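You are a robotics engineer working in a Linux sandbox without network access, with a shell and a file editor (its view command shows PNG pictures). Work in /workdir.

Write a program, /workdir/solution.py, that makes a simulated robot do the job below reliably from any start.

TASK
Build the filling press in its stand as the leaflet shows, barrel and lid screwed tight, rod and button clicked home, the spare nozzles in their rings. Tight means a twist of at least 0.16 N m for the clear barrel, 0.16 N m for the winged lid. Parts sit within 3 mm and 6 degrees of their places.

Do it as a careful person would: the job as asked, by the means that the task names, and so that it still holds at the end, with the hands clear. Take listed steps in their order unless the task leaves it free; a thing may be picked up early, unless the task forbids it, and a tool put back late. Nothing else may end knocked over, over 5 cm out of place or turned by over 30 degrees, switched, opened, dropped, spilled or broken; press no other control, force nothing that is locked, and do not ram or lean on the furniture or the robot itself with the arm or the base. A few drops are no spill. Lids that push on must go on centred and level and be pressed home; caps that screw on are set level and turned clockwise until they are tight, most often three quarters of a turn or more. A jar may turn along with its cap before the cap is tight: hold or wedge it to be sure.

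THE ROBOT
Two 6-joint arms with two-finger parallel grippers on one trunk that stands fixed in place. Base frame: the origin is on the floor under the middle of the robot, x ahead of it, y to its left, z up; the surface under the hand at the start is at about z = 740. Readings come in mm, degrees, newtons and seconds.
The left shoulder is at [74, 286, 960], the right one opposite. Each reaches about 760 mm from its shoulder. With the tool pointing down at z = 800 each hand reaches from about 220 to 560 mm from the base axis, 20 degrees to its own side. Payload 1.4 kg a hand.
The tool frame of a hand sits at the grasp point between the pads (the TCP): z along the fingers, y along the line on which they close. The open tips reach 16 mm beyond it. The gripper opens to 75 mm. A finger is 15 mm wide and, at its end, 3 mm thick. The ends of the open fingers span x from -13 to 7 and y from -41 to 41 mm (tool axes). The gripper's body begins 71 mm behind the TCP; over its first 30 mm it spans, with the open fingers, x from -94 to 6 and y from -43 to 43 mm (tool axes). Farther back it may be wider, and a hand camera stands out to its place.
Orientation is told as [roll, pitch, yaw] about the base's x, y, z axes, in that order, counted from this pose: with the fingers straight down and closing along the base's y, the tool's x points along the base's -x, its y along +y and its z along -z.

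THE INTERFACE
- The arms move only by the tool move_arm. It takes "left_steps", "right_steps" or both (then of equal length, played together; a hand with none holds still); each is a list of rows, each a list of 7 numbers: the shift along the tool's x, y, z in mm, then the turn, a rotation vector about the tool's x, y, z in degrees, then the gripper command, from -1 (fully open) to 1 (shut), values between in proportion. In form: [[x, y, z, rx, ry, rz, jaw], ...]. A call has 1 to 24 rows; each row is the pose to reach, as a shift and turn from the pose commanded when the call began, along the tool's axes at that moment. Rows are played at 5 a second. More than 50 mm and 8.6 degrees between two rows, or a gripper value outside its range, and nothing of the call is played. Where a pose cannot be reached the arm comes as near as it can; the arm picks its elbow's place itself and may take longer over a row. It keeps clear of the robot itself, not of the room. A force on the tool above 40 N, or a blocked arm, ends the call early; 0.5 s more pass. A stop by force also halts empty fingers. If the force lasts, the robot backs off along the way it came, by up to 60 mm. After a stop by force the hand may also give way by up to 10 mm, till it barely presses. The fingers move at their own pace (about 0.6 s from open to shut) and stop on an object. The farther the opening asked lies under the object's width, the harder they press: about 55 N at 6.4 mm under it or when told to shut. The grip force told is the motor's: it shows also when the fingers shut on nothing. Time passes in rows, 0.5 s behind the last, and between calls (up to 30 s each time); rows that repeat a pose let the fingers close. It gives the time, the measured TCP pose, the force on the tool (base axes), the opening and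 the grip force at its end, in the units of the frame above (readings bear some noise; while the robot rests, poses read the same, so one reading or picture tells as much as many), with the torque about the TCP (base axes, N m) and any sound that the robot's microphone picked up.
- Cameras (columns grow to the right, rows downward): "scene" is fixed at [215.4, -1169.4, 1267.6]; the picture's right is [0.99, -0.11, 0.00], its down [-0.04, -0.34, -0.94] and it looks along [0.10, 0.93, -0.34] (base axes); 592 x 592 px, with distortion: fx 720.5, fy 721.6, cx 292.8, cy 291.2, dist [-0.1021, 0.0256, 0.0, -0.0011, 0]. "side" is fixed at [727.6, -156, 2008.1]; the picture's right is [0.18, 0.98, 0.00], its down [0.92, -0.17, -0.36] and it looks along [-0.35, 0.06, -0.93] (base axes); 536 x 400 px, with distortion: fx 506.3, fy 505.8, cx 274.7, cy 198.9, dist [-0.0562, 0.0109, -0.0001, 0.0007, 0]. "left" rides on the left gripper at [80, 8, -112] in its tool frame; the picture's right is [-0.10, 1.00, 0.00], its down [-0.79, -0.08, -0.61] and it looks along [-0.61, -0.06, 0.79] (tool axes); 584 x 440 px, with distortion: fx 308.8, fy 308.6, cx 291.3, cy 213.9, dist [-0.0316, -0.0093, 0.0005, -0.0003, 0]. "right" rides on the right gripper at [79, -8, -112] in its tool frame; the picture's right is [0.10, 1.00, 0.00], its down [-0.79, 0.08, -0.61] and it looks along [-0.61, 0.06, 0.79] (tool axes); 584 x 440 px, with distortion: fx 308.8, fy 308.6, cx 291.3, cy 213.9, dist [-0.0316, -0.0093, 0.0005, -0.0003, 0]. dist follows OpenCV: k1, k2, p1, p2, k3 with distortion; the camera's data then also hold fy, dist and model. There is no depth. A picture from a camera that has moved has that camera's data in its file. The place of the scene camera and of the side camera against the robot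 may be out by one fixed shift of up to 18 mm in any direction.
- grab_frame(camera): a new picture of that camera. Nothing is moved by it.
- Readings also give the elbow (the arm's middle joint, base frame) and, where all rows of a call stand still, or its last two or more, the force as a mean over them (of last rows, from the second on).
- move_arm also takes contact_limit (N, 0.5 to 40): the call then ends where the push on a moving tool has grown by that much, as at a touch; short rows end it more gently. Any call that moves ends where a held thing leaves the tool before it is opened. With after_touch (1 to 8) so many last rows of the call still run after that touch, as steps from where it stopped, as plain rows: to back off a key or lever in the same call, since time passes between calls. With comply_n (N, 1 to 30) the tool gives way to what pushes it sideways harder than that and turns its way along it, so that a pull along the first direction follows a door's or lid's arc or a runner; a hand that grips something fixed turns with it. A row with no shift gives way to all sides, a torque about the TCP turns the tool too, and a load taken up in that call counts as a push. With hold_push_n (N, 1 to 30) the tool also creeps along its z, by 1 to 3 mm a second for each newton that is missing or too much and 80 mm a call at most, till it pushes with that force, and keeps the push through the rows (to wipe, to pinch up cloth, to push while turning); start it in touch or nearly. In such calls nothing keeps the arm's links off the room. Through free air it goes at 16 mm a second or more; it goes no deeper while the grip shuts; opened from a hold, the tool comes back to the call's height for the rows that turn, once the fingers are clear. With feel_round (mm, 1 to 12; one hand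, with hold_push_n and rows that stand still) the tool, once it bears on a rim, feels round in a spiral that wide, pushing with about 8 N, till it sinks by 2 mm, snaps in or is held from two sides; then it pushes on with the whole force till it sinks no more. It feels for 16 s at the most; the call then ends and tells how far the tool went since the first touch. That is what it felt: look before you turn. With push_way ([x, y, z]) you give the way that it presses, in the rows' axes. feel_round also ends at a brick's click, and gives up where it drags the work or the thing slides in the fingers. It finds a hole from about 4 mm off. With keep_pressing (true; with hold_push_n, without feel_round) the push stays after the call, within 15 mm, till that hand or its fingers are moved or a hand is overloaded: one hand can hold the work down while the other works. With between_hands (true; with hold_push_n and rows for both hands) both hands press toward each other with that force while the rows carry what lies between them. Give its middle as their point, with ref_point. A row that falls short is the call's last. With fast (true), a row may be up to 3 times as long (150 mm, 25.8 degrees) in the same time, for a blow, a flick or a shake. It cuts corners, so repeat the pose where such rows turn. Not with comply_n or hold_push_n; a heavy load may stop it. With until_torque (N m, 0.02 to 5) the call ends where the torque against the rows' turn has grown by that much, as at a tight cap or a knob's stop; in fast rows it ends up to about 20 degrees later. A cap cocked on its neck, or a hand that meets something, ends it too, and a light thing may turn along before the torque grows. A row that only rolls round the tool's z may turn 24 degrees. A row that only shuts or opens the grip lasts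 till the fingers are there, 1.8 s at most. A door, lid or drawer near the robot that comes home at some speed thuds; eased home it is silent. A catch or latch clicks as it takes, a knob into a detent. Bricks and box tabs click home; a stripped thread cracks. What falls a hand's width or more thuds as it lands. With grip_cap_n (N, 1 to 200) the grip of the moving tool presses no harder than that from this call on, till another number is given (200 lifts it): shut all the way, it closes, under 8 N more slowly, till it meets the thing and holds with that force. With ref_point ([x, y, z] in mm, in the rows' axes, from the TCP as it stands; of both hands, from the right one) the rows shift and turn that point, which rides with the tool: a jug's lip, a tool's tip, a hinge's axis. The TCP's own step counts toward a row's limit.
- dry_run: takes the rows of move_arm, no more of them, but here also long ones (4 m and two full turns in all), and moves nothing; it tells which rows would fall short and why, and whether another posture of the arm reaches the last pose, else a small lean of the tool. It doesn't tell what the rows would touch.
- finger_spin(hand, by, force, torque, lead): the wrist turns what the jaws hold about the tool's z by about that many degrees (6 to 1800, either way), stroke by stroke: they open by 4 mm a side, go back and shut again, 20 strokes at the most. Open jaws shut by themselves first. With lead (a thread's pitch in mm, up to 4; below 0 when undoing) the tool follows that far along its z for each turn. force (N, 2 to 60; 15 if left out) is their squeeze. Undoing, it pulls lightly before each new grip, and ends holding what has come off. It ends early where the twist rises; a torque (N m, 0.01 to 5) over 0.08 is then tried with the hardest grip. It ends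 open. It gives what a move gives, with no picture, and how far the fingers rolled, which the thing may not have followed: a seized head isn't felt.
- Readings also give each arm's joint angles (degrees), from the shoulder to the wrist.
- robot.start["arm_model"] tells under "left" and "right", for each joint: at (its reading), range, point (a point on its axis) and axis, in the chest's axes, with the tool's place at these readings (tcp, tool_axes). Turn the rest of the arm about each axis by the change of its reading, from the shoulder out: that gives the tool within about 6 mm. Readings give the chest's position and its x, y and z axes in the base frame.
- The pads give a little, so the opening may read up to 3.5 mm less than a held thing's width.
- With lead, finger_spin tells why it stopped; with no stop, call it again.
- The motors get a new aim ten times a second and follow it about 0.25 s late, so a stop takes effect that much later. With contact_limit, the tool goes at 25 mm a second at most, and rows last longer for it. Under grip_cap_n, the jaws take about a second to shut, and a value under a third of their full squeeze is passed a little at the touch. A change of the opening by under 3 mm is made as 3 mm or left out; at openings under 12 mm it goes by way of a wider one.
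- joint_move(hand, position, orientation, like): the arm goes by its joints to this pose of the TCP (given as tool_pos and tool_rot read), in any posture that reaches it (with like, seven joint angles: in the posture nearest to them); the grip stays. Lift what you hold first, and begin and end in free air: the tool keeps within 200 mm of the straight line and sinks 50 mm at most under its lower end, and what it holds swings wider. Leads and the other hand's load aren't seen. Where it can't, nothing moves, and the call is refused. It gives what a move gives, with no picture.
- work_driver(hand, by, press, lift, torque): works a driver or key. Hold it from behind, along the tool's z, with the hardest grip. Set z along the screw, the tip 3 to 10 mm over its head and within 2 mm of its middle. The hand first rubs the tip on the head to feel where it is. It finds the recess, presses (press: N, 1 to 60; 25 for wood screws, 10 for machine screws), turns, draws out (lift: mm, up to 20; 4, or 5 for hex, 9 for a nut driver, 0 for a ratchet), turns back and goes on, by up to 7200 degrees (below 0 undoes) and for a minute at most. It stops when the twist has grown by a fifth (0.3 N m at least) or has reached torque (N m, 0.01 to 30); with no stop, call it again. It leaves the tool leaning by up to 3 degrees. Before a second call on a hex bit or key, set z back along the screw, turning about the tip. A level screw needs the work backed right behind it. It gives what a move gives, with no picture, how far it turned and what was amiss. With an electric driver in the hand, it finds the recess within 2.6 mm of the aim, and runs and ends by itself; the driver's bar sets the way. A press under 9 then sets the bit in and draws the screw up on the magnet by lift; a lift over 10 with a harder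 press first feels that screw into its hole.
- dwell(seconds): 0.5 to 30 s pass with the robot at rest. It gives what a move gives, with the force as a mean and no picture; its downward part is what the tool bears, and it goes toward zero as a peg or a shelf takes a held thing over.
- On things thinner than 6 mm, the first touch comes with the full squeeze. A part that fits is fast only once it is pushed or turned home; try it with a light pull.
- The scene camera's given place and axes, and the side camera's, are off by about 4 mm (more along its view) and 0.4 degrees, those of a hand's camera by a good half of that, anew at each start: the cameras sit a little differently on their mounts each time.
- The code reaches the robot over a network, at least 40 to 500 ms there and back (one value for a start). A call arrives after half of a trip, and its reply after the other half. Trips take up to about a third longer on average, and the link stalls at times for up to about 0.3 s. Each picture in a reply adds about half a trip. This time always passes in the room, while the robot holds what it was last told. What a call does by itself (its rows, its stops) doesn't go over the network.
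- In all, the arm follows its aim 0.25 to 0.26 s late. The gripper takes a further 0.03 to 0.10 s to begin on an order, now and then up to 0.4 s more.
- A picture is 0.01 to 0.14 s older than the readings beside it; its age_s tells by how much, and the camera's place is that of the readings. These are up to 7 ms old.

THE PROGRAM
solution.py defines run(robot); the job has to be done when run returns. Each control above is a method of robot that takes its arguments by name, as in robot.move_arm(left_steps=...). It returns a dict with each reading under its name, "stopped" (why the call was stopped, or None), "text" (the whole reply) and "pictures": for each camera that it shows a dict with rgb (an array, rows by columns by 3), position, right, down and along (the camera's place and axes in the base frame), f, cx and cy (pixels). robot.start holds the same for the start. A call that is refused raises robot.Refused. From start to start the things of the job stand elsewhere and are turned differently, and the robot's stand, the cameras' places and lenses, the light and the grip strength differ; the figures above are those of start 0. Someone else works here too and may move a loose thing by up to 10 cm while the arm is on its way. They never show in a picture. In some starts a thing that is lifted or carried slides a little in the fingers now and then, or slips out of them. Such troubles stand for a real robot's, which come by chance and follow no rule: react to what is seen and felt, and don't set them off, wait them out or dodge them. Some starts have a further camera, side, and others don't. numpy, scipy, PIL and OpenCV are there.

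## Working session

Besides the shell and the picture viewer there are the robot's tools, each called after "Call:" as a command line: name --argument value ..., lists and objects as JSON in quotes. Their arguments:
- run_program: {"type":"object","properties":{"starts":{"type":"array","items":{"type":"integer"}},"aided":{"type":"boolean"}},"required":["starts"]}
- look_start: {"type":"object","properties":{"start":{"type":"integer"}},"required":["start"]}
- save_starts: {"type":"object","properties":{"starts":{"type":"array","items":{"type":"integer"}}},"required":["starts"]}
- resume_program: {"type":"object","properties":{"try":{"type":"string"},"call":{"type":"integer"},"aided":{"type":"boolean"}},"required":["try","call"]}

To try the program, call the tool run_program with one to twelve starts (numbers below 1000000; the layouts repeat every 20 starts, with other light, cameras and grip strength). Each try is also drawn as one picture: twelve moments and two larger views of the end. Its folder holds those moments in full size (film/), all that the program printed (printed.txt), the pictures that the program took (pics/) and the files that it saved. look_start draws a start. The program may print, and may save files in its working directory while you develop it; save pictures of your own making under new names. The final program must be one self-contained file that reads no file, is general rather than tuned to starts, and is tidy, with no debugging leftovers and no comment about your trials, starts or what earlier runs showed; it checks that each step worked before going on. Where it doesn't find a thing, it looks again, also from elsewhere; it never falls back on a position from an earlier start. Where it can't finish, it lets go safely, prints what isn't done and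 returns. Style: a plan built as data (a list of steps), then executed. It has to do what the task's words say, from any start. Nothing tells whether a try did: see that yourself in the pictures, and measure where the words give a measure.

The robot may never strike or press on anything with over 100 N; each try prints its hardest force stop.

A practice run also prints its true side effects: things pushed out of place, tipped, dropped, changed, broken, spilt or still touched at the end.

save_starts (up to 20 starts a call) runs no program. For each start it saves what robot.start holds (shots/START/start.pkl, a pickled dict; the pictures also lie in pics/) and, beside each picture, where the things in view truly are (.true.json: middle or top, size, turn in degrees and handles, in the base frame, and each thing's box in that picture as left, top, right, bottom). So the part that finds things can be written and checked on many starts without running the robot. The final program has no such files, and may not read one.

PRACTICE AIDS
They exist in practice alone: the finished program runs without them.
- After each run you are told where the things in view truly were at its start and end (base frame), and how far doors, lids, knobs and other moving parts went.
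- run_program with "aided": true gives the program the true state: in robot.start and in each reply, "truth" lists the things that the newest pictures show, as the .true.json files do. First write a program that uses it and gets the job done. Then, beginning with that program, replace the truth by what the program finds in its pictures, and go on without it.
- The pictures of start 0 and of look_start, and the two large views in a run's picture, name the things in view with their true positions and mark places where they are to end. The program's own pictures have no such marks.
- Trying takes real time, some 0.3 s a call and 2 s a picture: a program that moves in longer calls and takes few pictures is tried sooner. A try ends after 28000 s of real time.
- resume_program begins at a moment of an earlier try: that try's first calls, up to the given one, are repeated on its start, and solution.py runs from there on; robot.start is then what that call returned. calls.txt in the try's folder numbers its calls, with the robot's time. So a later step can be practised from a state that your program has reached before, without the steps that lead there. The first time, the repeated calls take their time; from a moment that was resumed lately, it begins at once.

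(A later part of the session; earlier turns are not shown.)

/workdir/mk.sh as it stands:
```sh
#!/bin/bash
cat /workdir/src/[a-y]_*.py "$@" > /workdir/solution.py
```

```bash
cd /workdir && cat src/f_arm.py src/d_parts.py x_job.py x_resume.py
```

```text
# ---------------------------------------------------------------- moving an arm

OPEN = 75.0
PARKED = {side: inverse(side, Pose([270, 450 * s, 1000], tool_axes(0, 0))) for side, s in SIDES.items()}


class Trouble(Exception):
    """A step did not go as it should."""


class Arm:
    """One arm. Its aims are joint angles in the terms of its readings; its poses are the true ones."""
    LEAD = np.array([0.1, 0.45, 0.35, 0.2, 0.2, 0.2])  # how far friction keeps a moving joint behind its aim
    FRICTION = np.array([0.15, 0.45, 0.55, 0.3, 0.2, 0.25])  # the spread of that lag at rest
    ROW_TURN, ROWS = 6.0, 24

    def __init__(self, robot, side, calibration):
        self.robot, self.side, self.calibration = robot, side, calibration
        self.opening, self.load, self.heard = OPEN, None, ""
        self.note(robot.start)
        self.aim = self.q

    def note(self, reply):
        self.q = inverse(self.side, read_pose(reply, self.side))
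        self.width = reply[f"{self.side}_grip_width"]
        self.heard += str(reply.get("heard") or "")
        self.reply = reply

    @property
    def tool(self):
        return self.calibration.tool(self.side, self.q)

    @property
    def parked(self):
        return length(self.q - PARKED[self.side]) < 5

    @property
    def holding(self):
        if self.load is None or self.load.hold.loose:
            return self.load is not None and self.width > 5
        return abs(self.width - self.load.hold.width + 1) < 4

    @property
    def clicked(self):
        return "snap" in self.heard or "click" in self.heard

    def reading_for(self, tool):
        return self.calibration.reading_for(self.side, tool)

    def take_aim(self):
        """Makes the robot's commanded pose known again; the hand must be in free air."""
        tool = forward(self.side, self.aim)
        turn = Rotation.from_matrix(tool.rot @ TOOL_DOWN).as_euler("xyz", degrees=True)
        self.note(self.robot.joint_move(hand=self.side, position=tool.pos.tolist(), orientation=turn.tolist(),
                                        like=np.insert(self.aim, 2, 0).tolist()))

    def between(self, first, last, pace):
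        """Joint angles on the way from first to last, at most pace mm of the tool's way apart."""
        tools = [forward(self.side, q) for q in np.linspace(first, last, 5)]
        steps = np.array([a.step_to(b) for a, b in zip(tools, tools[1:])]).reshape(-1, 2, 3)
        count = int(np.ceil(4 * (np.linalg.norm(steps, axis=2) / [pace, self.ROW_TURN]).max()))
        return list(np.linspace(first, last, max(count, 1) + 1)[1:])

    def play(self, aims, pace=35.0, **options):
        aims = [q for first, last in zip([self.aim, *aims], aims) for q in self.between(first, last, pace)]
        for part in np.array_split(aims, np.ceil(len(aims) / self.ROWS)):
            origin = forward(self.side, self.aim).inverse
            steps = [origin * forward(self.side, q) for q in part]
            rows = [[*step.pos, *rotation_vector(step.rot), 1 - 2 * self.opening / OPEN] for step in steps]
            reply = self.robot.move_arm(**{f"{self.side}_steps": np.array(rows).tolist()}, **options)
            self.note(reply)
            fault = reply["stopped"] or ("out of reach" in reply["text"] and "out of reach")
            self.aim = self.q if fault else part[-1]
            if fault:
                raise Trouble(f"the {self.side} arm did not get there: {fault}")

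    def move_to(self, tool, pace=12.0):
        """Goes straight to the pose, ever more slowly, aiming past it by as much as friction holds the joints back."""
        start, goal = self.tool, self.reading_for(tool)
        step = start.step_to(tool)
        count = int(1.5 * max(length(step[:3]) / pace, length(step[3:]) / 4)) + 1
        shares = 1 - np.linspace(1, 0, count + 1)[1:] ** 1.7
        lead = self.LEAD * np.clip((goal - self.q) / 0.15, -1, 1)
        self.play([self.reading_for(start.moved(step * share)) + lead for share in shares] + [goal + lead])

    def settle_at(self, tool, tolerance=1.0):
        for share in (1, 1, 1.5, 2.5, 2.5):
            self.move_to(tool)
            if length(self.tool.pos - tool.pos) < tolerance * share:
                break

    def torque_map(self, q, point):
        """The matrix that gives the joint torques for a force at the point and a torque."""
        _, points, axes = arm_chain(self.side, q + self.calibration.joint_error(self.side, q))
        return np.c_[np.cross(axes, point - points) / 1000, axes]

    def pressing_aim(self, tool, point, force):
        """The aim at which the soft joints make the tool, held at this pose, exert the force at the point."""
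        q = self.reading_for(tool)
        return q + (1 / JOINT_STIFFNESS + self.calibration.sag(self.side)) * (self.torque_map(q, point)[:, :3] @ force)

    def exerted(self, point, expected=np.zeros(3)):
        """The likeliest force at the point, and torque about it, that explain the joints' lag behind their aims."""
        torques = self.torque_map(self.q, point)
        expected, spread = np.r_[expected, 0, 0, 0], np.diag(np.square([2, 2, 3, 0.15, 0.15, 1]))
        friction = np.diag(np.square(self.FRICTION * JOINT_STIFFNESS))
        surplus = JOINT_STIFFNESS * (self.aim - self.q) - torques @ expected
        return expected + spread @ torques.T @ np.linalg.solve(torques @ spread @ torques.T + friction, surplus)

    def loaded_tool(self):
        """The tool's pose while it presses on something."""
        bent = self.calibration.sag(self.side) * JOINT_STIFFNESS * (self.aim - self.q)
        return self.calibration.tool(self.side, self.q - bent)

    def open_to(self, opening):
        self.opening = min(opening, OPEN)
        for _ in range(3):
            self.play([self.aim] * 2)
            if self.width > self.opening - 4:
                break

    def grip(self, force):
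        self.opening = 0.0
        self.play([self.q] * 3, grip_cap_n=force)

    def look(self):
        self.note(self.robot.dwell(seconds=0.5))
        picture = self.robot.grab_frame(camera=self.side)["pictures"][self.side]
        camera = self.calibration.camera(self.side, self.q)[0]
        held = [(self.load.thing.shape, self.tool * self.load.pose)] if self.load else []
        return View(picture, self.side, self.q, camera, gripper_shapes(self.tool, self.width) + held)


# ---------------------------------------------------------------- the gripper

def finger_shape(sign):
    """One finger, a little oversize, with its pad at y = 0."""
    sections = [(15.5, -5.5, 0, 3.5), (-8, -22, 0, 7.5), (-55, -55, 2.5, 25), (-72, -60, 2.5, 25)]
    corners = [[(x, sign * y, z) for x in (far, 8) for y in (inner, outer)] for z, far, inner, outer in sections]
    return Shape([Hull(a + b) for a, b in zip(corners, corners[1:])])


FINGERS = {sign: finger_shape(sign) for sign in (-1, 1)}
PALM = Shape([box((-94, 9), (-48, 48), (-100, -58))])


def gripper_shapes(tool, width):
    return [(PALM, tool)] + [(FINGERS[sign], tool * Pose(Y * sign * width / 2)) for sign in FINGERS]


# ---------------------------------------------------------------- the kit; each shape stands on z = 0

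POCKET_X, POCKET_FLOOR, RING_XS = -51.0, 44.0, {"green nozzle": 8.0, "pink nozzle": 50.0}
STAND = Shape(
    [box((-89.7, 89.7), (-44.7, 44.7), (3, 17)), box((POCKET_X - 34, POCKET_X + 34), (-34, 34), (16, POCKET_FLOOR)),
     prism(hexagon(58.5, POCKET_X), 43, 50), box((-15, 73), (-20, 20), (16, POCKET_FLOOR))],
    [prism(hexagon(51.2, POCKET_X), POCKET_FLOOR, 50.01), cylinder(13.8, 17, POCKET_FLOOR + 0.01, POCKET_X),
     *[cylinder(10.2, 17, POCKET_FLOOR + 0.01, x) for x in RING_XS.values()]],
    [circle_points(17.9, POCKET_FLOOR, x) for x in RING_XS.values()])
ROD_HOLE = np.array([66.0, 0, 4])
BLOCK = Shape([box((-88, 88), (-25, 25), (0, 4)), box((-88, 88), (-20, 20), (3, 32))],
              [cylinder(7.3, 4, 32.01, ROD_HOLE[0]), *[cylinder(10, 4, 32.01, x) for x in (-66, -22, 22)]])
NOZZLE = Shape([Lathe([(0, 0), (4, 0), (10.2, 24), (13.3, 24), (13.3, 38), (8.4, 38), (8.4, 24), (0, 24)])])
RING = Shape([prism(hexagon(50), 0, 15)], [cylinder(21, 3, 15.01), cylinder(10.3, -0.01, 3.01)])
BARREL = Shape([Tube(20.15, 17.3, 100)], clear=True)
PISTON = Shape([Lathe([(0, 0), (15.7, 0), (16.65, 1), (16.65, 10.3), (15.2, 11.5), (9, 11.5), (9, 22.7), (6.2, 22.7), (6.2, 11.5), (0, 11.5)])])
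ROD = Shape([Lathe([(0, 0), (5.93, 0), (5.93, 98), (3.9, 98), (3.9, 108), (0, 108)])])
LID = Shape([Lathe([(21, 0), (24.6, 0), (24.6, 15), (11, 15), (11, 23), (6.7, 23), (6.7, 12), (21, 12)]),
             *[prism([(s * x, y) for x, w in ((22, 8), (41, 8), (44.5, 6.5), (46, 3)) for y in (-w, w)], 9.5, 15) for s in (-1, 1)]])
BUTTON = Shape([Lathe([(0, 0), (8.5, 0), (8.5, 14), (17.25, 14), (17.25, 23), (9, 24.5), (0, 25)])])


@dataclass(frozen=True)
class Hold:
    """A place on a part where the fingers can close."""
    width: float
    fingertips: float                        # the height on the part down to which they reach
    spins: tuple = tuple(range(0, 360, 15))  # the headings on the part along which the hand may lie
    effort: float = 0.0
    from_below: bool = False                 # whether the hand comes from the part's lower end
    rise: float = 0.0                        # the least way up that gets the fingers clear of the part
    play: float = 20.0                       # how much wider than the part the fingers open at most
    loose: bool = False                      # whether the part may turn as the fingers close


@dataclass(eq=False)
class Thing:
    name: str
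    shape: Shape
    colour: tuple             # its shares of red, green and blue; none if it is clear or mirrors
    leans: tuple = (0,)       # the leans of its axis at which it can rest on the table, the usual one first
    period: int = 0           # the least turn about its axis after which it looks the same; 0 if it is round
    holds: tuple = ()
    force: float = 25.0       # of the grip
    stands_well: bool = True
    lies_well: bool = False
    pose: Pose = None         # None while it is held or not found
    top_known: bool = True    # whether the pose has the right one of two like ends for its top

    @property
    def lying_lean(self):
        return next(lean for lean in self.leans if lean % 180)

    def note_found(self, pose):
        """The barrel's ends look alike: which is which stays known only if it is found as it was left."""
        if self.shape is BARREL:
            middle, former = self.shape.centre, self.pose
            unmoved = bool(former) and length((former(middle) - pose(middle))[:2]) < 15 and abs(former.axis @ pose.axis) > 0.9
            self.top_known &= unmoved
            if self.top_known and former.axis @ pose.axis < 0:
                pose = end_for_end(self.shape, pose)
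        self.pose = pose


def kit():
    wood, orange, grey = (0.43, 0.36, 0.21), (0.57, 0.29, 0.14), (0.35, 0.36, 0.29)
    nozzles = {"green": (0.24, 0.52, 0.24), "pink": (0.47, 0.26, 0.27), "yellow": (0.49, 0.42, 0.09)}
    across_wings = tuple(a + b for a in (0, 180) for b in range(-30, 31, 15))
    barrel_middle = Hold(40.8, 50, effort=0.3, rise=60)
    barrel_holds = (Hold(40.8, 70), barrel_middle, Hold(40.8, 30, from_below=True), replace(barrel_middle, from_below=True))
    nozzle_holds = (Hold(26.6, 26.5), Hold(26.6, 34.5, from_below=True))
    things = [Thing("stand", STAND, wood, period=360),
              Thing("block", BLOCK, wood, period=180),
              Thing("ring", RING, orange, (0, 180, 90), 60, (Hold(50, 7.5, tuple(range(30, 360, 60))),), 35),
              Thing("lid", LID, orange, (0, 180), 180, (Hold(49.2, 3.5, across_wings), Hold(22, 16.5, effort=4)), 200),
              Thing("button", BUTTON, orange, (0, 180, 59), 0, (Hold(34, 12),), 200),
              Thing("piston", PISTON, grey, (0, 180, 123), 0, (Hold(18, 14, play=11),)),
              Thing("barrel", BARREL, (), (90, 0), 0, barrel_holds, 35, lies_well=True),
              *[Thing(f"{name} nozzle", NOZZLE, colour, (0, 69, 180), 0, nozzle_holds, stands_well=False, lies_well=True)
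                for name, colour in nozzles.items()],
              Thing("rod", ROD, (), (90, 0), 0, (Hold(12, 80),), 200, stands_well=False, lies_well=True)]
    return {thing.name: thing for thing in things}


import resource, pickle, time, traceback
np.set_printoptions(linewidth=200,suppress=True,precision=2)
NAMES={'press stand':'stand','drying block':'block','nozzle ring':'ring','clear barrel':'barrel','plunger rod':'rod','winged lid':'lid','thumb button':'button','piston':'piston','green nozzle':'green nozzle','pink nozzle':'pink nozzle','yellow nozzle':'yellow nozzle'}
def tpose(t):
    P=Pose([*t['centre'][:2],t['foot_top_z'][0]],turn_z(t['yaw']))
    if t['name']=='press stand': P=P*Pose([10,0,0])
    if t['tilt']>45:
        h={'clear barrel':100}.get(t['name'],38)
        P=Pose(t['centre'],turn_z(t['yaw'])@turn_y(t['tilt']))*Pose([0,0,-h/2])
    return P
LIMIT=1300
class Spy:
    def __init__(self,robot):
        global SPY; SPY=self
        self.robot=robot; self.start=robot.start; self.Refused=robot.Refused; self.truth={}; self.calls=0; self.see(robot.start)
    def see(self,r):
        for t in r.get('truth',[]) or []: self.truth[NAMES.get(t['name'],t['name'])]=t
    def __getattr__(self,n):
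        f=getattr(self.robot,n)
        def g(**k):
            if self.calls>LIMIT: raise SystemError('too many calls')
            r=f(**k); self.calls+=1
            if n=='grab_frame': self.see(r)
            else:
                for l in r.get('text','').split('\n'):
                    if l and not l.startswith(('stops so far','left_','right_','time_s','chest','left joints','right joints')): log('   >>',l[:200])
            return r
        return g
    def tr(self,n):
        t=self.truth.get(n); return t and (t['centre'],t['foot_top_z'],t['yaw'],t['tilt'])
TR=[]
LOG=open('log.txt','w')
def packv(view): return (view.side,view.q,(view.camera.pos,view.camera.rot),[(p.pos,p.rot) for s,p in view.blockers[:3]],dict(f=view.focal[0],fy=view.focal[1],cx=view.middle[0],cy=view.middle[1],dist=view.lens),cv2.imencode('.png',view.rgb)[1])
def log(*a,view=None,items=(),survey=None):
    print(SPY.calls,*a,file=LOG,flush=True)
    snapshot()
    if a[0]=='TROUBLE':
        TR.append(str(a[1])[:30])
        if TR.count(TR[-1])>=(2 if 'nowhere' in str(a[1]) else 4): raise SystemError('same trouble again')
    if survey is not None: pickle.dump(([packv(v) for v in survey],SPY.start if a[0]=='survey' else None,dict(SPY.truth)),open(f's{SPY.calls}.pkl','wb'))
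    if view is not None:
        pickle.dump((a[:2],view.side,view.q,(view.camera.pos,view.camera.rot),[(p.pos,p.rot) for s,p in view.blockers[:3]],dict(f=view.focal[0],fy=view.focal[1],cx=view.middle[0],cy=view.middle[1],dist=view.lens),
            cv2.imencode('.png',view.rgb)[1],[([k for k,v in globals().items() if v is s][0],p.pos,p.rot) for g,gp in items for s,p in ([(m,gp*mp) for m,mp in g.members] if isinstance(g,Group) else [(g,gp)])],dict(SPY.truth)),open(f'v{SPY.calls}_{a[0].split()[-1]}_{a[1] if isinstance(a[1],str) else ""}.pkl'.replace(' ','-'),'wb'))
def report(arm, seat, tag=''):
    part = arm.loaded_tool() * arm.load.pose
    d = seat.inverse * part
    w = arm.exerted(part.pos,-Z*3)
    log(f'   {tag} at', d.pos.round(1), 'lean', rotation_vector(turn_onto(Z, d.axis))[:2].round(1), 'yaw %.1f' % wrap(d.yaw, arm.load.thing.period or 15), 'F', w[:3].round(1))
JOB=None
_init=Job.__init__
def _i(self,robot):
    global JOB; _init(self,robot); JOB=self
Job.__init__=_i
def pp(p): return p and (p.pos,p.rot)
def snapshot():
    j=JOB
    if j is None or j.space.known_table is None: return
    pickle.dump(dict(values=j.calibration.values,mounts={s:pp(m) for s,m in j.calibration.mounts.items()},poses={n:pp(t.pose) for n,t in j.things.items()},seated={t.name:pp(p) for t,p in j.seated.items()},brought={t.name:pp(p) for t,p in j.brought.items()},to_do=list(j.to_do),top=j.things['barrel'].top_known,
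        arms={s:(a.aim,a.opening,a.load and (a.load.thing.name,tuple(vars(a.load.hold).values()),pp(a.load.pose))) for s,a in j.arms.items()},leaflets=[h.corners for h in j.space.leaflets],table=j.space.known_table.corners[j.space.known_table.hull.vertices],truth=SPY.truth),open(f'st{SPY.calls}.pkl','wb'))
_run=run
def run(robot):
    t0=time.time()
    try: _run(Spy(robot))
    except Exception as e: log(traceback.format_exc()); print('CRASH',repr(e))
    print('calls',SPY.calls,'real',round(time.time()-t0),'cpu',round(time.process_time()),'MB',resource.getrusage(0).ru_maxrss//1000)
import glob,os
def restore(robot,run,call,rebuild=False):
    """Job as it was in runs/<run> after that call"""
    d='/workdir/runs/'+run; V,start,T=pickle.load(open(sorted(glob.glob(d+'/s[0-9]*.pkl'),key=lambda f:int(os.path.basename(f)[1:-4]))[0] if not os.path.exists(d+'/origin') else open(d+'/origin').read(),'rb'))
    open('origin','w').write(open(d+'/origin').read() if os.path.exists(d+'/origin') else sorted(glob.glob(d+'/s[0-9]*.pkl'),key=lambda f:int(os.path.basename(f)[1:-4]))[0])
    V=[View(dict(pic,rgb=cv2.imdecode(png,1)),side,q,Pose(*cam),[(s,Pose(*p)) for s,p in zip([PALM,FINGERS[-1],FINGERS[1]],bl)]) for side,q,cam,bl,pic,png in V]
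    spy=Spy(robot); now=spy.start; spy.start=start; j=Job(spy); spy.calls=call; spy.truth.update(T)
    for a in j.arms.values():
        if f'{a.side}_tool_pos' in now: a.note(now)
    P=lambda p:p and Pose(*p)
    if rebuild:
        lf,ta=j.look_from,Arm.take_aim; j.look_from=lambda places:V; Arm.take_aim=lambda s:None; j.survey(); del j.look_from; Arm.take_aim=ta
        for a in j.arms.values(): a.aim=a.q
        return j
    S=pickle.load(open(f'{d}/st{call}.pkl','rb')); j.calibration.values=S['values']; j.overview=V; j.calibration.update(V); spy.truth.update(S['truth'])
    for n,p in S['poses'].items(): j.things[n].pose=P(p)
    j.seated.update({j.things[n]:P(p) for n,p in S['seated'].items()})
    j.brought.update({j.things[n]:P(p) for n,p in S['brought'].items()}); j.to_do=S['to_do']; j.things['barrel'].top_known=S['top']
    for s,(aim,op,load) in S['arms'].items():
        a=j.arms[s]; a.aim,a.opening=aim,op
        if f'{s}_tool_pos' not in now: a.note(spy.dwell(seconds=0.5))
        if load: t=j.things[load[0]]; a.load=Load(t,t.holds[load[1]] if isinstance(load[1],int) else Hold(*load[1]),P(load[2]),P(load[2]))
    j.space.leaflets=[Hull(c) for c in S['leaflets']]; j.space.known_table=Hull(S['table']); j.space.note_table()
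    return j
def go_on(j,n=99):
    try:
        j.to_do=j.to_do[:n]; j.work(); j.stand_clear(); print('done',SPY.calls)
    except Exception as e: log(traceback.format_exc()); print('FAILED',repr(e),SPY.calls)
```

```bash
cd /workdir && ./mk.sh x_job.py && python3 -c "import solution" && cp -r src bak/src_037 && ls runs | tail -5; cat lg.sh; df -h /workdir | tail -1
```

```text
035_start18
035_start19
035_start7
035_start9
036_start12
#!/bin/bash
# lg.sh run from to
awk -v a=$2 -v b=$3 '$1+0>=a && $1+0<=b' runs/$1/log.txt | sed -e 's/array//g' -e 's/  */ /g' -e 's/\[ /[/g' -e 's/ \]/]/g' -e 's/\.0\([],]\)/\1/g' | cut -c1-${4:-150}
/dev/vda        252G  5.4G   76G   7% /
```

Call:
run_program --starts '[4,9,12,13,14,15,17,19]' --aided true

```text
start 4: the program ran to its end; ended at 536 s after 304 calls; force stops 0; side effects: fp ring is still touched; picture: runs/037_start4/film.png
truly, at the start (base frame, mm): press stand middle [667.0, 38.0, 765.0], turned -95.0 degrees; nozzle ring middle [768.0, -90.0, 747.0], turned 1.0 degrees; pink nozzle middle [521.0, 156.0, 759.0], turned -27.0 degrees; yellow nozzle middle [387.0, 374.0, 759.0], turned 121.0 degrees; green nozzle middle [401.0, -45.0, 759.0], turned -145.0 degrees; piston middle [583.0, 167.0, 751.0], turned -17.0 degrees; clear barrel middle [552.0, -180.0, 760.0], turned 178.0 degrees; plunger rod middle [406.0, 92.0, 798.0], turned -103.0 degrees; winged lid middle [545.0, 68.0, 751.0], turned 1.0 degrees; thumb button middle [429.0, -120.0, 752.0], turned -150.0 degrees; drying block middle [421.0, 156.0, 756.0], turned -103.0 degrees; green felt pen middle [497.0, 464.0, 758.0], turned -90.0 degrees; pen rest middle [497.0, 459.0, 749.0], turned -90.0 degrees; crank handle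 middle [397.0, 510.0, 756.0], turned -90.0 degrees
truly, at the end (base frame, mm): press stand middle [667.0, 38.0, 765.0], turned -95.0 degrees; nozzle ring middle [454.0, -14.0, 765.0], turned -59.0 degrees; pink nozzle middle [663.0, -23.0, 779.0], turned -65.0 degrees; yellow nozzle middle [387.0, 374.0, 759.0], turned 121.0 degrees; green nozzle middle [665.0, 20.0, 779.0], turned -123.0 degrees; piston middle [583.0, 167.0, 751.0], turned -17.0 degrees; clear barrel middle [550.0, -187.0, 761.0], turned -93.0 degrees; plunger rod middle [406.0, 92.0, 798.0], turned -103.0 degrees; winged lid middle [545.0, 68.0, 751.0], turned 1.0 degrees; thumb button middle [429.0, -120.0, 752.0], turned -150.0 degrees; drying block middle [421.0, 156.0, 756.0], turned -103.0 degrees; leaflet middle [838.0, 184.0, 873.0], turned -88.0 degrees
ring: the fingers missed the ring
ring: the fingers missed the ring
ring: the fingers missed the ring
ring: the fingers missed the ring
CRASH SystemError('same trouble again')
calls 304 real 514 cpu 107 MB 455

start 9: the program ran to its end; ended at 1336 s after 806 calls; force stops 0; side effects: none; picture: runs/037_start9/film.png
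truly, at the start (base frame, mm): press stand middle [495.0, 94.0, 765.0], turned -84.0 degrees; nozzle ring middle [427.0, 377.0, 747.0], turned -95.0 degrees; pink nozzle middle [204.0, 29.0, 759.0], turned -59.0 degrees; yellow nozzle middle [439.0, 251.0, 759.0], turned 65.0 degrees; green nozzle middle [218.0, 189.0, 759.0], turned 84.0 degrees; piston middle [226.0, 126.0, 751.0], turned -153.0 degrees; clear barrel middle [532.0, -97.0, 760.0], turned 5.0 degrees; plunger rod middle [300.0, 151.0, 798.0], turned -88.0 degrees; winged lid middle [371.0, -129.0, 751.0], turned 65.0 degrees; thumb button middle [373.0, 21.0, 752.0], turned 73.0 degrees; drying block middle [297.0, 217.0, 756.0], turned -88.0 degrees; green felt pen middle [347.0, 514.0, 758.0], turned -90.0 degrees
truly, at the end (base frame, mm): press stand middle [495.0, 94.0, 765.0], turned -84.0 degrees; nozzle ring middle [490.0, 134.0, 791.0], turned -147.0 degrees; pink nozzle middle [501.0, 34.0, 779.0], turned 156.0 degrees; yellow nozzle middle [491.0, 134.0, 782.0], turned 48.0 degrees; green nozzle middle [496.0, 76.0, 779.0], turned -54.0 degrees; piston middle [491.0, 134.0, 812.0], turned -37.0 degrees; clear barrel middle [490.0, 134.0, 837.0], turned 159.0 degrees; plunger rod middle [491.0, 134.0, 867.0], turned -56.0 degrees; winged lid middle [490.0, 134.0, 888.0], turned 125.0 degrees; thumb button middle [491.0, 134.0, 924.0], turned 88.0 degrees; green felt pen middle [347.0, 514.0, 758.0], turned -90.0 degrees; crank handle middle [247.0, 560.0, 756.0], turned -90.0 degrees; pen rest middle [347.0, 509.0, 749.0], turned -90.0 degrees; thumb nut middle [422.0, 520.0, 747.0], turned -90.0 degrees; rubber chuck middle [247.0, 625.0, 750.0], turned -90.0 degrees; small wheel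 middle [327.0, 625.0, 754.0], turned -90.0 degrees
rod: the rod is not in the fingers as it should be
The filling press is built.
calls 806 real 1060 cpu 116 MB 458

start 12: the program ran to its end; ended at 1050 s after 658 calls; force stops 0; side effects: none; picture: runs/037_start12/film.png
truly, at the start (base frame, mm): press stand middle [474.0, 155.0, 765.0], turned 99.0 degrees; nozzle ring middle [404.0, -3.0, 747.0], turned -180.0 degrees; pink nozzle middle [477.0, 315.0, 759.0], turned 123.0 degrees; yellow nozzle middle [204.0, 314.0, 759.0], turned 15.0 degrees; green nozzle middle [476.0, 25.0, 759.0], turned 12.0 degrees; piston middle [290.0, 2.0, 751.0], turned 128.0 degrees; clear barrel middle [422.0, -139.0, 760.0], turned 109.0 degrees; plunger rod middle [272.0, 90.0, 798.0], turned -101.0 degrees; winged lid middle [309.0, -156.0, 751.0], turned -137.0 degrees; thumb button middle [285.0, 338.0, 752.0], turned -11.0 degrees; drying block middle [285.0, 155.0, 756.0], turned -101.0 degrees; green felt pen middle [347.0, 464.0, 758.0], turned -90.0 degrees; pen rest middle [347.0, 459.0, 749.0], turned -90.0 degrees; thumb nut middle [422.0, 470.0, 747.0], turned -90.0 degrees; purple pen holder middle [490.0, 465.0, 782.0], turned -90.0 degrees; crank handle middle [247.0, 510.0, 756.0], turned -90.0 degrees
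truly, at the end (base frame, mm): press stand middle [474.0, 155.0, 765.0], turned 99.0 degrees; nozzle ring middle [480.0, 116.0, 791.0], turned 157.0 degrees; pink nozzle middle [464.0, 215.0, 779.0], turned 32.0 degrees; yellow nozzle middle [480.0, 116.0, 782.0], turned -132.0 degrees; green nozzle middle [470.0, 174.0, 779.0], turned 33.0 degrees; piston middle [481.0, 116.0, 812.0], turned -158.0 degrees; clear barrel middle [480.0, 116.0, 837.0], turned -115.0 degrees; plunger rod middle [481.0, 116.0, 867.0], turned -78.0 degrees; winged lid middle [480.0, 116.0, 888.0], turned -36.0 degrees; thumb button middle [481.0, 116.0, 924.0], turned -116.0 degrees; crank handle middle [247.0, 510.0, 756.0], turned -90.0 degrees; green felt pen middle [347.0, 464.0, 758.0], turned -90.0 degrees; pen rest middle [347.0, 459.0, 749.0], turned -90.0 degrees; rubber chuck middle [247.0, 575.0, 750.0], turned -90.0 degrees; small wheel middle [327.0, 575.0, 754.0], turned -90.0 degrees; thumb nut middle [422.0, 470.0, 747.0], turned -90.0 degrees
yellow nozzle: the left arm did not get there: out of reach
The filling press is built.
calls 658 real 954 cpu 104 MB 458

start 13: the program ran to its end; ended at 2254 s after 1285 calls; force stops 0; side effects: none; picture: runs/037_start13/film.png
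truly, at the start (base frame, mm): press stand middle [565.0, 24.0, 765.0], turned 105.0 degrees; nozzle ring middle [367.0, -98.0, 747.0], turned 172.0 degrees; pink nozzle middle [283.0, -96.0, 759.0], turned 15.0 degrees; yellow nozzle middle [276.0, 132.0, 759.0], turned -13.0 degrees; green nozzle middle [332.0, 6.0, 759.0], turned -166.0 degrees; piston middle [275.0, -198.0, 751.0], turned 64.0 degrees; clear barrel middle [544.0, -146.0, 760.0], turned -93.0 degrees; plunger rod middle [335.0, 64.0, 798.0], turned -98.0 degrees; winged lid middle [574.0, -262.0, 751.0], turned 24.0 degrees; thumb button middle [444.0, -72.0, 752.0], turned -141.0 degrees; drying block middle [344.0, 129.0, 756.0], turned -98.0 degrees; green felt pen middle [397.0, 364.0, 758.0], turned -90.0 degrees; pen rest middle [397.0, 359.0, 749.0], turned -90.0 degrees; crank handle middle [297.0, 410.0, 756.0], turned -90.0 degrees; thumb nut middle [472.0, 370.0, 747.0], turned -90.0 degrees; purple pen holder middle [540.0, 365.0, 782.0], turned -90.0 degrees
truly, at the end (base frame, mm): press stand middle [565.0, 24.0, 765.0], turned 104.0 degrees; nozzle ring middle [574.0, -15.0, 791.0], turned 161.0 degrees; pink nozzle middle [550.0, 82.0, 779.0], turned 7.0 degrees; yellow nozzle middle [574.0, -16.0, 782.0], turned -66.0 degrees; green nozzle middle [561.0, 43.0, 779.0], turned 164.0 degrees; piston middle [575.0, -15.0, 812.0], turned -46.0 degrees; clear barrel middle [574.0, -15.0, 837.0], turned -3.0 degrees; plunger rod middle [575.0, -15.0, 867.0], turned -167.0 degrees; winged lid middle [574.0, -15.0, 888.0], turned 115.0 degrees; thumb button middle [574.0, -15.0, 924.0], turned -143.0 degrees; crank handle middle [297.0, 410.0, 756.0], turned -90.0 degrees; rubber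 chuck middle [297.0, 475.0, 750.0], turned -90.0 degrees; small wheel middle [377.0, 475.0, 754.0], turned -90.0 degrees; green felt pen middle [397.0, 364.0, 758.0], turned -90.0 degrees; drive wheel middle [352.0, 570.0, 753.0], turned -90.0 degrees; pen rest middle [397.0, 359.0, 749.0], turned -90.0 degrees
rod: the right arm did not get there: stopped in row 3 (right hand): the arm was blocked; the commanded pose is now the measured one
lid: the lid does not go into its hole
The filling press is built.
calls 1285 real 1615 cpu 160 MB 451

start 14: the program ran to its end; ended at 1245 s after 692 calls; force stops 0; side effects: none; picture: runs/037_start14/film.png
truly, at the start (base frame, mm): press stand middle [529.0, -6.0, 765.0], turned 89.0 degrees; nozzle ring middle [531.0, 152.0, 747.0], turned -128.0 degrees; pink nozzle middle [312.0, 2.0, 759.0], turned 171.0 degrees; yellow nozzle middle [483.0, 302.0, 759.0], turned 21.0 degrees; green nozzle middle [482.0, 244.0, 759.0], turned 88.0 degrees; piston middle [423.0, 25.0, 751.0], turned 27.0 degrees; clear barrel middle [254.0, -114.0, 760.0], turned -162.0 degrees; plunger rod middle [317.0, 120.0, 798.0], turned -92.0 degrees; winged lid middle [566.0, -193.0, 751.0], turned 27.0 degrees; thumb button middle [440.0, -103.0, 752.0], turned -85.0 degrees; crank handle middle [297.0, 510.0, 756.0], turned -90.0 degrees; green felt pen middle [397.0, 464.0, 758.0], turned -90.0 degrees; rubber chuck middle [297.0, 575.0, 750.0], turned -90.0 degrees; pen rest middle [397.0, 459.0, 749.0], turned -90.0 degrees; small wheel middle [377.0, 575.0, 754.0], turned -90.0 degrees; thumb nut middle [472.0, 470.0, 747.0], turned -90.0 degrees
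truly, at the end (base frame, mm): press stand middle [529.0, -6.0, 765.0], turned 88.0 degrees; nozzle ring middle [527.0, -46.0, 791.0], turned -152.0 degrees; pink nozzle middle [530.0, 55.0, 779.0], turned 175.0 degrees; yellow nozzle middle [528.0, -45.0, 782.0], turned -78.0 degrees; green nozzle middle [529.0, 13.0, 779.0], turned 44.0 degrees; piston middle [528.0, -46.0, 812.0], turned -18.0 degrees; clear barrel middle [527.0, -46.0, 837.0], turned -146.0 degrees; plunger rod middle [528.0, -46.0, 867.0], turned -155.0 degrees; winged lid middle [527.0, -46.0, 888.0], turned 14.0 degrees; thumb button middle [528.0, -46.0, 924.0], turned -93.0 degrees; crank handle middle [297.0, 510.0, 756.0], turned -90.0 degrees; green felt pen middle [397.0, 464.0, 758.0], turned -90.0 degrees; rubber chuck middle [297.0, 575.0, 750.0], turned -90.0 degrees; pen rest middle [397.0, 459.0, 749.0], turned -90.0 degrees; small wheel middle [377.0, 575.0, 754.0], turned -90.0 degrees; thumb nut middle [472.0, 470.0, 747.0], turned -90.0 degrees
The filling press is built.
calls 692 real 1030 cpu 102 MB 458

start 15: the program ran to its end; ended at 1338 s after 890 calls; force stops 0; side effects: fp rod is still touched; picture: runs/037_start15/film.png
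truly, at the start (base frame, mm): press stand middle [575.0, -33.0, 765.0], turned -94.0 degrees; nozzle ring middle [496.0, 125.0, 747.0], turned 52.0 degrees; pink nozzle middle [485.0, -50.0, 759.0], turned 117.0 degrees; yellow nozzle middle [486.0, 232.0, 759.0], turned 22.0 degrees; green nozzle middle [432.0, -94.0, 759.0], turned 22.0 degrees; piston middle [357.0, -110.0, 751.0], turned 56.0 degrees; clear barrel middle [609.0, -234.0, 760.0], turned -49.0 degrees; plunger rod middle [322.0, -29.0, 798.0], turned -83.0 degrees; winged lid middle [389.0, -245.0, 751.0], turned -76.0 degrees; thumb button middle [439.0, 7.0, 752.0], turned 168.0 degrees; crank handle middle [297.0, 410.0, 756.0], turned -90.0 degrees; rubber chuck middle [297.0, 475.0, 750.0], turned -90.0 degrees; small wheel middle [377.0, 475.0, 754.0], turned -90.0 degrees; green felt pen middle [397.0, 364.0, 758.0], turned -90.0 degrees; pen rest middle [397.0, 359.0, 749.0], turned -90.0 degrees; drive wheel middle [352.0, 570.0, 753.0], turned -90.0 degrees
truly, at the end (base frame, mm): press stand middle [575.0, -33.0, 765.0], turned -94.0 degrees; nozzle ring middle [578.0, 7.0, 791.0], turned 26.0 degrees; pink nozzle middle [570.0, -94.0, 779.0], turned 142.0 degrees; yellow nozzle middle [578.0, 7.0, 782.0], turned -48.0 degrees; green nozzle middle [573.0, -51.0, 779.0], turned 10.0 degrees; piston middle [578.0, 7.0, 812.0], turned 27.0 degrees; clear barrel middle [578.0, 7.0, 837.0], turned 117.0 degrees; plunger rod middle [578.0, 7.0, 868.0], turned -76.0 degrees; winged lid middle [515.0, 178.0, 751.0], turned -31.0 degrees; thumb button middle [439.0, 7.0, 752.0], turned 168.0 degrees; leaflet middle [784.0, -103.0, 873.0], turned -87.0 degrees; drying block middle [313.0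, 37.0, 756.0], turned -83.0 degrees; purple pen holder middle [540.0, 365.0, 782.0], turned -90.0 degrees; thumb nut middle [472.0, 370.0, 747.0], turned -90.0 degrees; green felt pen middle [397.0, 364.0, 758.0], turned -90.0 degrees; pen rest middle [397.0, 359.0, 749.0], turned -90.0 degrees
green nozzle: the fingers missed the green nozzle
rod: the left arm did not get there: stopped in row 3 (left hand): the arm was blocked; the commanded pose is now the measured one
rod: the left arm did not get there: stopped in row 2 (left hand): the arm was blocked; the commanded pose is now the measured one
rod: the left arm did not get there: stopped in row 2 (left hand): the arm was blocked; the commanded pose is now the measured one
rod: the left arm did not get there: stopped in row 2 (left hand): the arm was blocked; the commanded pose is now the measured one
CRASH SystemError('same trouble again')
calls 890 real 1019 cpu 120 MB 459

start 17: the program ran to its end; ended at 1520 s after 924 calls; force stops 0; side effects: none; picture: runs/037_start17/film.png
truly, at the start (base frame, mm): press stand middle [515.0, -19.0, 765.0], turned -90.0 degrees; nozzle ring middle [332.0, -71.0, 747.0], turned -94.0 degrees; pink nozzle middle [227.0, -52.0, 759.0], turned -85.0 degrees; yellow nozzle middle [332.0, 58.0, 759.0], turned -108.0 degrees; green nozzle middle [334.0, 148.0, 759.0], turned -130.0 degrees; piston middle [366.0, -301.0, 751.0], turned -79.0 degrees; clear barrel middle [495.0, -267.0, 760.0], turned 59.0 degrees; plunger rod middle [272.0, -1.0, 798.0], turned -90.0 degrees; winged lid middle [283.0, -169.0, 751.0], turned -97.0 degrees; thumb button middle [357.0, 3.0, 752.0], turned -179.0 degrees; drying block middle [272.0, 65.0, 756.0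], turned -90.0 degrees; green felt pen middle [347.0, 364.0, 758.0], turned -90.0 degrees; pen rest middle [347.0, 359.0, 749.0], turned -90.0 degrees; thumb nut middle [422.0, 370.0, 747.0], turned -90.0 degrees; crank handle middle [247.0, 410.0, 756.0], turned -90.0 degrees; leaflet middle [693.0, -42.0, 873.0], turned -86.0 degrees
truly, at the end (base frame, mm): press stand middle [515.0, -19.0, 765.0], turned -90.0 degrees; nozzle ring middle [516.0, 21.0, 791.0], turned -93.0 degrees; pink nozzle middle [514.0, -80.0, 779.0], turned -108.0 degrees; yellow nozzle middle [515.0, 21.0, 782.0], turned 69.0 degrees; green nozzle middle [516.0, -38.0, 779.0], turned 178.0 degrees; piston middle [516.0, 21.0, 812.0], turned -60.0 degrees; clear barrel middle [516.0, 21.0, 837.0], turned -171.0 degrees; plunger rod middle [516.0, 21.0, 867.0], turned -50.0 degrees; winged lid middle [516.0, 21.0, 888.0], turned -52.0 degrees; thumb button middle [516.0, 21.0, 924.0], turned -151.0 degrees; small wheel middle [327.0, 475.0, 754.0], turned -90.0 degrees; drive wheel middle [302.0, 570.0, 753.0], turned -90.0 degrees; thumb nut middle [422.0, 370.0, 747.0], turned -90.0 degrees; white boiled egg middle [252.0, 655.0, 773.0], turned -90.0 degrees; striper base middle [456.0, 530.0, 798.0], turned -90.0 degrees; purple pen holder middle [490.0, 365.0, 782.0], turned -90.0 degrees
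The filling press is built.
calls 924 real 1100 cpu 125 MB 457

start 19: the program ran to its end; ended at 999 s after 642 calls; force stops 0; side effects: none; picture: runs/037_start19/film.png
truly, at the start (base frame, mm): press stand middle [457.0, -29.0, 765.0], turned -95.0 degrees; nozzle ring middle [314.0, -94.0, 747.0], turned 59.0 degrees; pink nozzle middle [402.0, 99.0, 759.0], turned 136.0 degrees; yellow nozzle middle [430.0, 172.0, 759.0], turned -152.0 degrees; green nozzle middle [381.0, 244.0, 759.0], turned -154.0 degrees; piston middle [366.0, 32.0, 751.0], turned 170.0 degrees; clear barrel middle [415.0, -218.0, 760.0], turned 143.0 degrees; plunger rod middle [272.0, 49.0, 798.0], turned -90.0 degrees; winged lid middle [273.0, -243.0, 751.0], turned -19.0 degrees; thumb button middle [326.0, 255.0, 752.0], turned 93.0 degrees; drying block middle [272.0, 115.0, 756.0], turned -90.0 degrees; green felt pen middle [347.0, 414.0, 758.0], turned -90.0 degrees; pen rest middle [347.0, 409.0, 749.0], turned -90.0 degrees; thumb nut middle [422.0, 420.0, 747.0], turned -90.0 degrees; purple pen holder middle [490.0, 415.0, 782.0], turned -90.0 degrees; leaflet middle [690.0, -45.0, 873.0], turned -74.0 degrees
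truly, at the end (base frame, mm): press stand middle [457.0, -29.0, 765.0], turned -96.0 degrees; nozzle ring middle [461.0, 10.0, 791.0], turned 21.0 degrees; pink nozzle middle [451.0, -90.0, 779.0], turned 159.0 degrees; yellow nozzle middle [462.0, 11.0, 782.0], turned -178.0 degrees; green nozzle middle [455.0, -48.0, 779.0], turned -176.0 degrees; piston middle [462.0, 11.0, 812.0], turned 145.0 degrees; clear barrel middle [461.0, 10.0, 837.0], turned -78.0 degrees; plunger rod middle [462.0, 11.0, 867.0], turned -132.0 degrees; winged lid middle [461.0, 10.0, 888.0], turned 52.0 degrees; thumb button middle [462.0, 11.0, 924.0], turned -20.0 degrees; crank handle middle [247.0, 460.0, 756.0], turned -90.0 degrees; green felt pen middle [347.0, 414.0, 758.0], turned -90.0 degrees; rubber chuck middle [247.0, 525.0, 750.0], turned -90.0 degrees; small wheel middle [327.0, 525.0, 754.0], turned -90.0 degrees; pen rest middle [347.0, 409.0, 749.0], turned -90.0 degrees; thumb nut middle [422.0, 420.0, 747.0], turned -90.0 degrees
barrel: the right arm did not get there: stopped in row 4 (right hand): the held thing left the tool; the commanded pose is now the measured one
The filling press is built.
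calls 642 real 859 cpu 105 MB 459
```

```bash
cd /workdir && grep -n "=====" runs/037_start4/log.txt; ./lg.sh 037_start4 150 304 170
```

```text
13:75 ===== set_in green nozzle
24:102 ===== set_in pink nozzle
35:128 ===== set_in ring
157 locate ring 6
157 find ring [0.75 0.33 0.31] (([720.79, -115.43, 765.]), 90) ([738, -121, 765], [727, 803], -52, 90)
157 take ring right tilt -38 15 False [726.61 -110.71 765.] None
160 measure ring 0.88 405 [3.5 1.31 -2.81 -0.05 0.13 -0.06]
165 grip [0.94 -0.33 1.26] [0.75 0.26 0.25] 38.2
168 let down [452.03 -28.52 772.93] 30 lean 40
197 locate ring 6
197 find ring [0.81 0.23 0.] (([435.5 , -10.27, 765.]), 89) ([453, -13, 765], [727, 803], -58, 90)
197 take ring left tilt 52 7.5 False [441.84 -6.26 765.] to goal
202 measure ring 0.92 300 [2.64 -1.68 3.03 -0.17 0.28 0.09]
205 grip [-0.56 -0.93 0.11] [-1.3 -2.52 -0.04] 56.6
205 TROUBLE the fingers missed the ring
229 locate ring 6
229 find ring [0.79 0.28 0.23] (([437.35, -10.98, 765.]), 90) ([454, -14, 765], [727, 803], -58, 90)
229 take ring left tilt 52 7.5 False [443.74 -7.05 765.] to goal
234 measure ring 0.96 300 [1.7 -1.66 3.12 -0.17 0.28 0.63]
238 grip [0.39 -0.83 0.38] [-0.75 -1.63 0.58] 56.6
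238 TROUBLE the fingers missed the ring
262 locate ring 6
262 find ring [0.79 0.28 0.23] (([438.9 , -12.11, 765.]), 90) ([455, -15, 765], [727, 803], -59, 90)
262 take ring right tilt -45 7.5 False [445.27 -8.15 765.] ('relay', ([500., -50., 740.]), np.True_)
265 measure ring 0.87 415 [0.36 -0.06 0.3 -0.01 0.1 0.23]
269 grip [-0.03 0.55 -0.13] [0.17 0.84 0.07] 56.6
269 TROUBLE the fingers missed the ring
293 locate ring 6
293 find ring [0.78 0.28 0.23] (([437.71, -12.18, 765.]), 90) ([455, -15, 765], [727, 803], -59, 90)
293 take ring left tilt 52 7.5 False [444.07 -8.21 765.] to goal
298 measure ring 0.93 300 [2.62 -0.65 2.97 -0.16 0.28 -0.06]
304 grip [-0.61 0.3 -0.64] [-1.58 0.21 -0.89] 56.7
304 TROUBLE the fingers missed the ring
304 Traceback (most recent call last):
```

View /workdir/runs/037_start4/film.png

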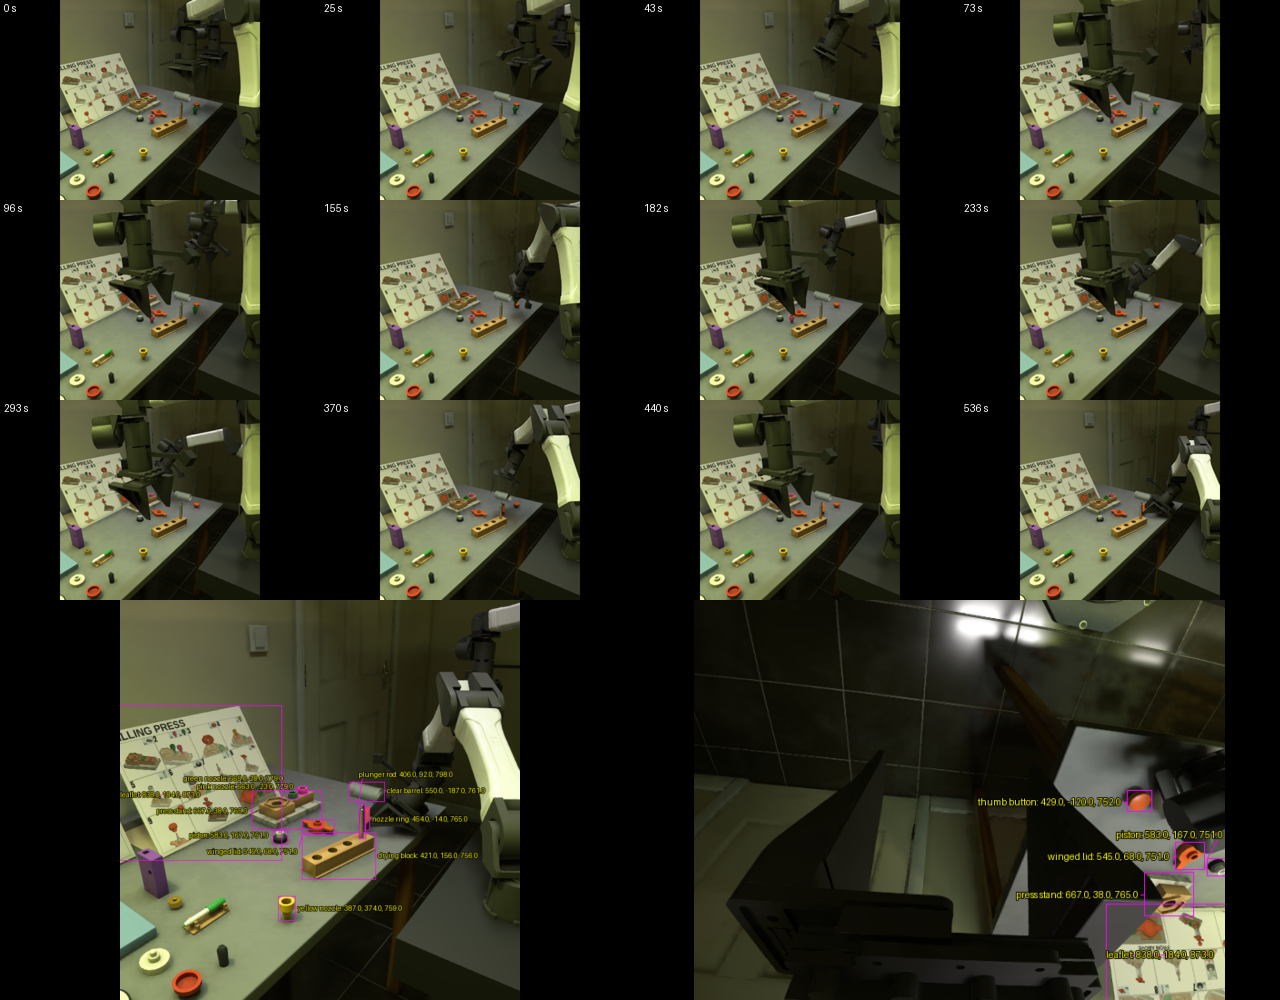

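```bash
cd /workdir && ./lg.sh 037_start4 128 157 190; sed -n '/def loose_grasp/,/def best_drag/p' src/g_space.py; ls runs/037_start4 | head -50
```

```text
128 measure stand 0.83 452 [0.01 0.96 1.54 -0.05 0.13 0.02]
128 check pink nozzle 0.85 137 [1.25 -0.21 0.04 0.08 -0.09 -0.01]
128 truth ([663, -23, 779], [760, 798], -65, 0)
128 ===== set_in ring
128 drag ring right [727.61 -96.27 765.61] 45 [-61.28 -51.42 0.]
132 measure ring 0.98 379 [4.19 1.45 -2.05 -0.02 0.16 -0.14]
136 dragged [3.95 2.26 -0.98] [-65.38 -44.03 -11.66] ([768, -90, 747], [740, 755], 1, 0)
157 locate ring 6
157 find ring [0.75 0.33 0.31] (([720.79, -115.43, 765.]), 90) ([738, -121, 765], [727, 803], -52, 90)
157 take ring right tilt -38 15 False [726.61 -110.71 765.] None
    def loose_grasp(self, thing):
        """The easiest pinch in any heading; a part that cannot be taken lying is pinched so that the hand can tip it up."""
        corners, middle = thing.pose(thing.shape.corners), thing.pose(thing.shape.centre)
        best = np.inf, None
        for arm, heading in itertools.product(self.arms.values(), range(0, 360, 15)):
            way = turn_z(heading)[:, 1]
            across = (corners - middle) @ way
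            hold = Hold(round(np.ptp(across)), round(max(middle[2] - TABLE - 10, 4)), play=14, loose=True)
            if hold.width < OPEN - 10:
                foot = Pose([*(middle + way * (across.max() + across.min()) / 2)[:2], TABLE], turn_z(heading))
                tools = foot * grasp_poses(hold, (0,))
                efforts = self.efforts(arm, thing, hold, tools, Site(foot, lean_effort=0.1)) + hold.width / 3
                if not thing.lies_well:
                    efforts += [min(angle_between(rotation(way * (tilt - end)) @ thing.pose.axis, Z) for end in range(-55, 56, 22)) / 3
                                for tilt in TILTS]
                k = efforts.argmin()
                if efforts[k] < best[0]:
                    best = efforts[k], Grasp(arm, hold, thing.pose.inverse * Pose(tools.pos[k], tools.rot[k]), Site(thing.pose))
        return best[1]

    def letting_down(self, arm):
        """The tool pose, if any, that has the load just over a free spot and as nearly as can be upright, or lying if it lies well."""
        thing, held = arm.load.thing, arm.load.pose
        axes = np.array([tool_axes(heading, tilt) for tilt in range(-75, 76, 5) for heading in range(0, 360, 30)])
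        amiss = abs(np.degrees(np.arccos(np.clip(axes[:, 2] @ held.axis, -1, 1))) - (thing.lying_lean if thing.lies_well else 0))
        feet = np.c_[(axes @ held(thing.shape.centre))[:, :2], (axes[:, 2] @ held(thing.shape.corners).T).min(1)]
        best = np.inf, None
        for (spot, gap), drop in itertools.product(self.free_spots(thing)[:8], (2, 10, 18)):
            tools = Pose(spot + Z * drop - feet, axes)
            efforts = self.efforts(arm, thing, arm.load.hold, tools, Site(Pose(spot), lean_effort=0.3), spare=False)
            efforts += amiss / (12 if thing.lies_well else 3) + drop / 4 + 200 / gap
            if efforts.min() < best[0]:
                best = efforts.min(), Pose(tools.pos[efforts.argmin()], axes[efforts.argmin()])
        return best[1]

    def best_drag(self, thing):
calls.txt
film
film.png
log.txt
pics
printed.txt
s157.pkl
s197.pkl
s229.pkl
s262.pkl
s293.pkl
s75.pkl
solution.py
st102.pkl
st107.pkl
st110.pkl
st113.pkl
st116.pkl
st124.pkl
st128.pkl
st132.pkl
st136.pkl
st157.pkl
st160.pkl
st165.pkl
st168.pkl
st197.pkl
st202.pkl
st205.pkl
st229.pkl
st234.pkl
st238.pkl
st262.pkl
st265.pkl
st269.pkl
st293.pkl
st298.pkl
st304.pkl
st75.pkl
st79.pkl
st85.pkl
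st88.pkl
st91.pkl
st98.pkl
v102_check_green-nozzle.pkl
v102_measure_stand.pkl
v107_measure_pink-nozzle.pkl
v113_hand_.pkl
v116_hand_.pkl
v116_measure_stand.pkl
```

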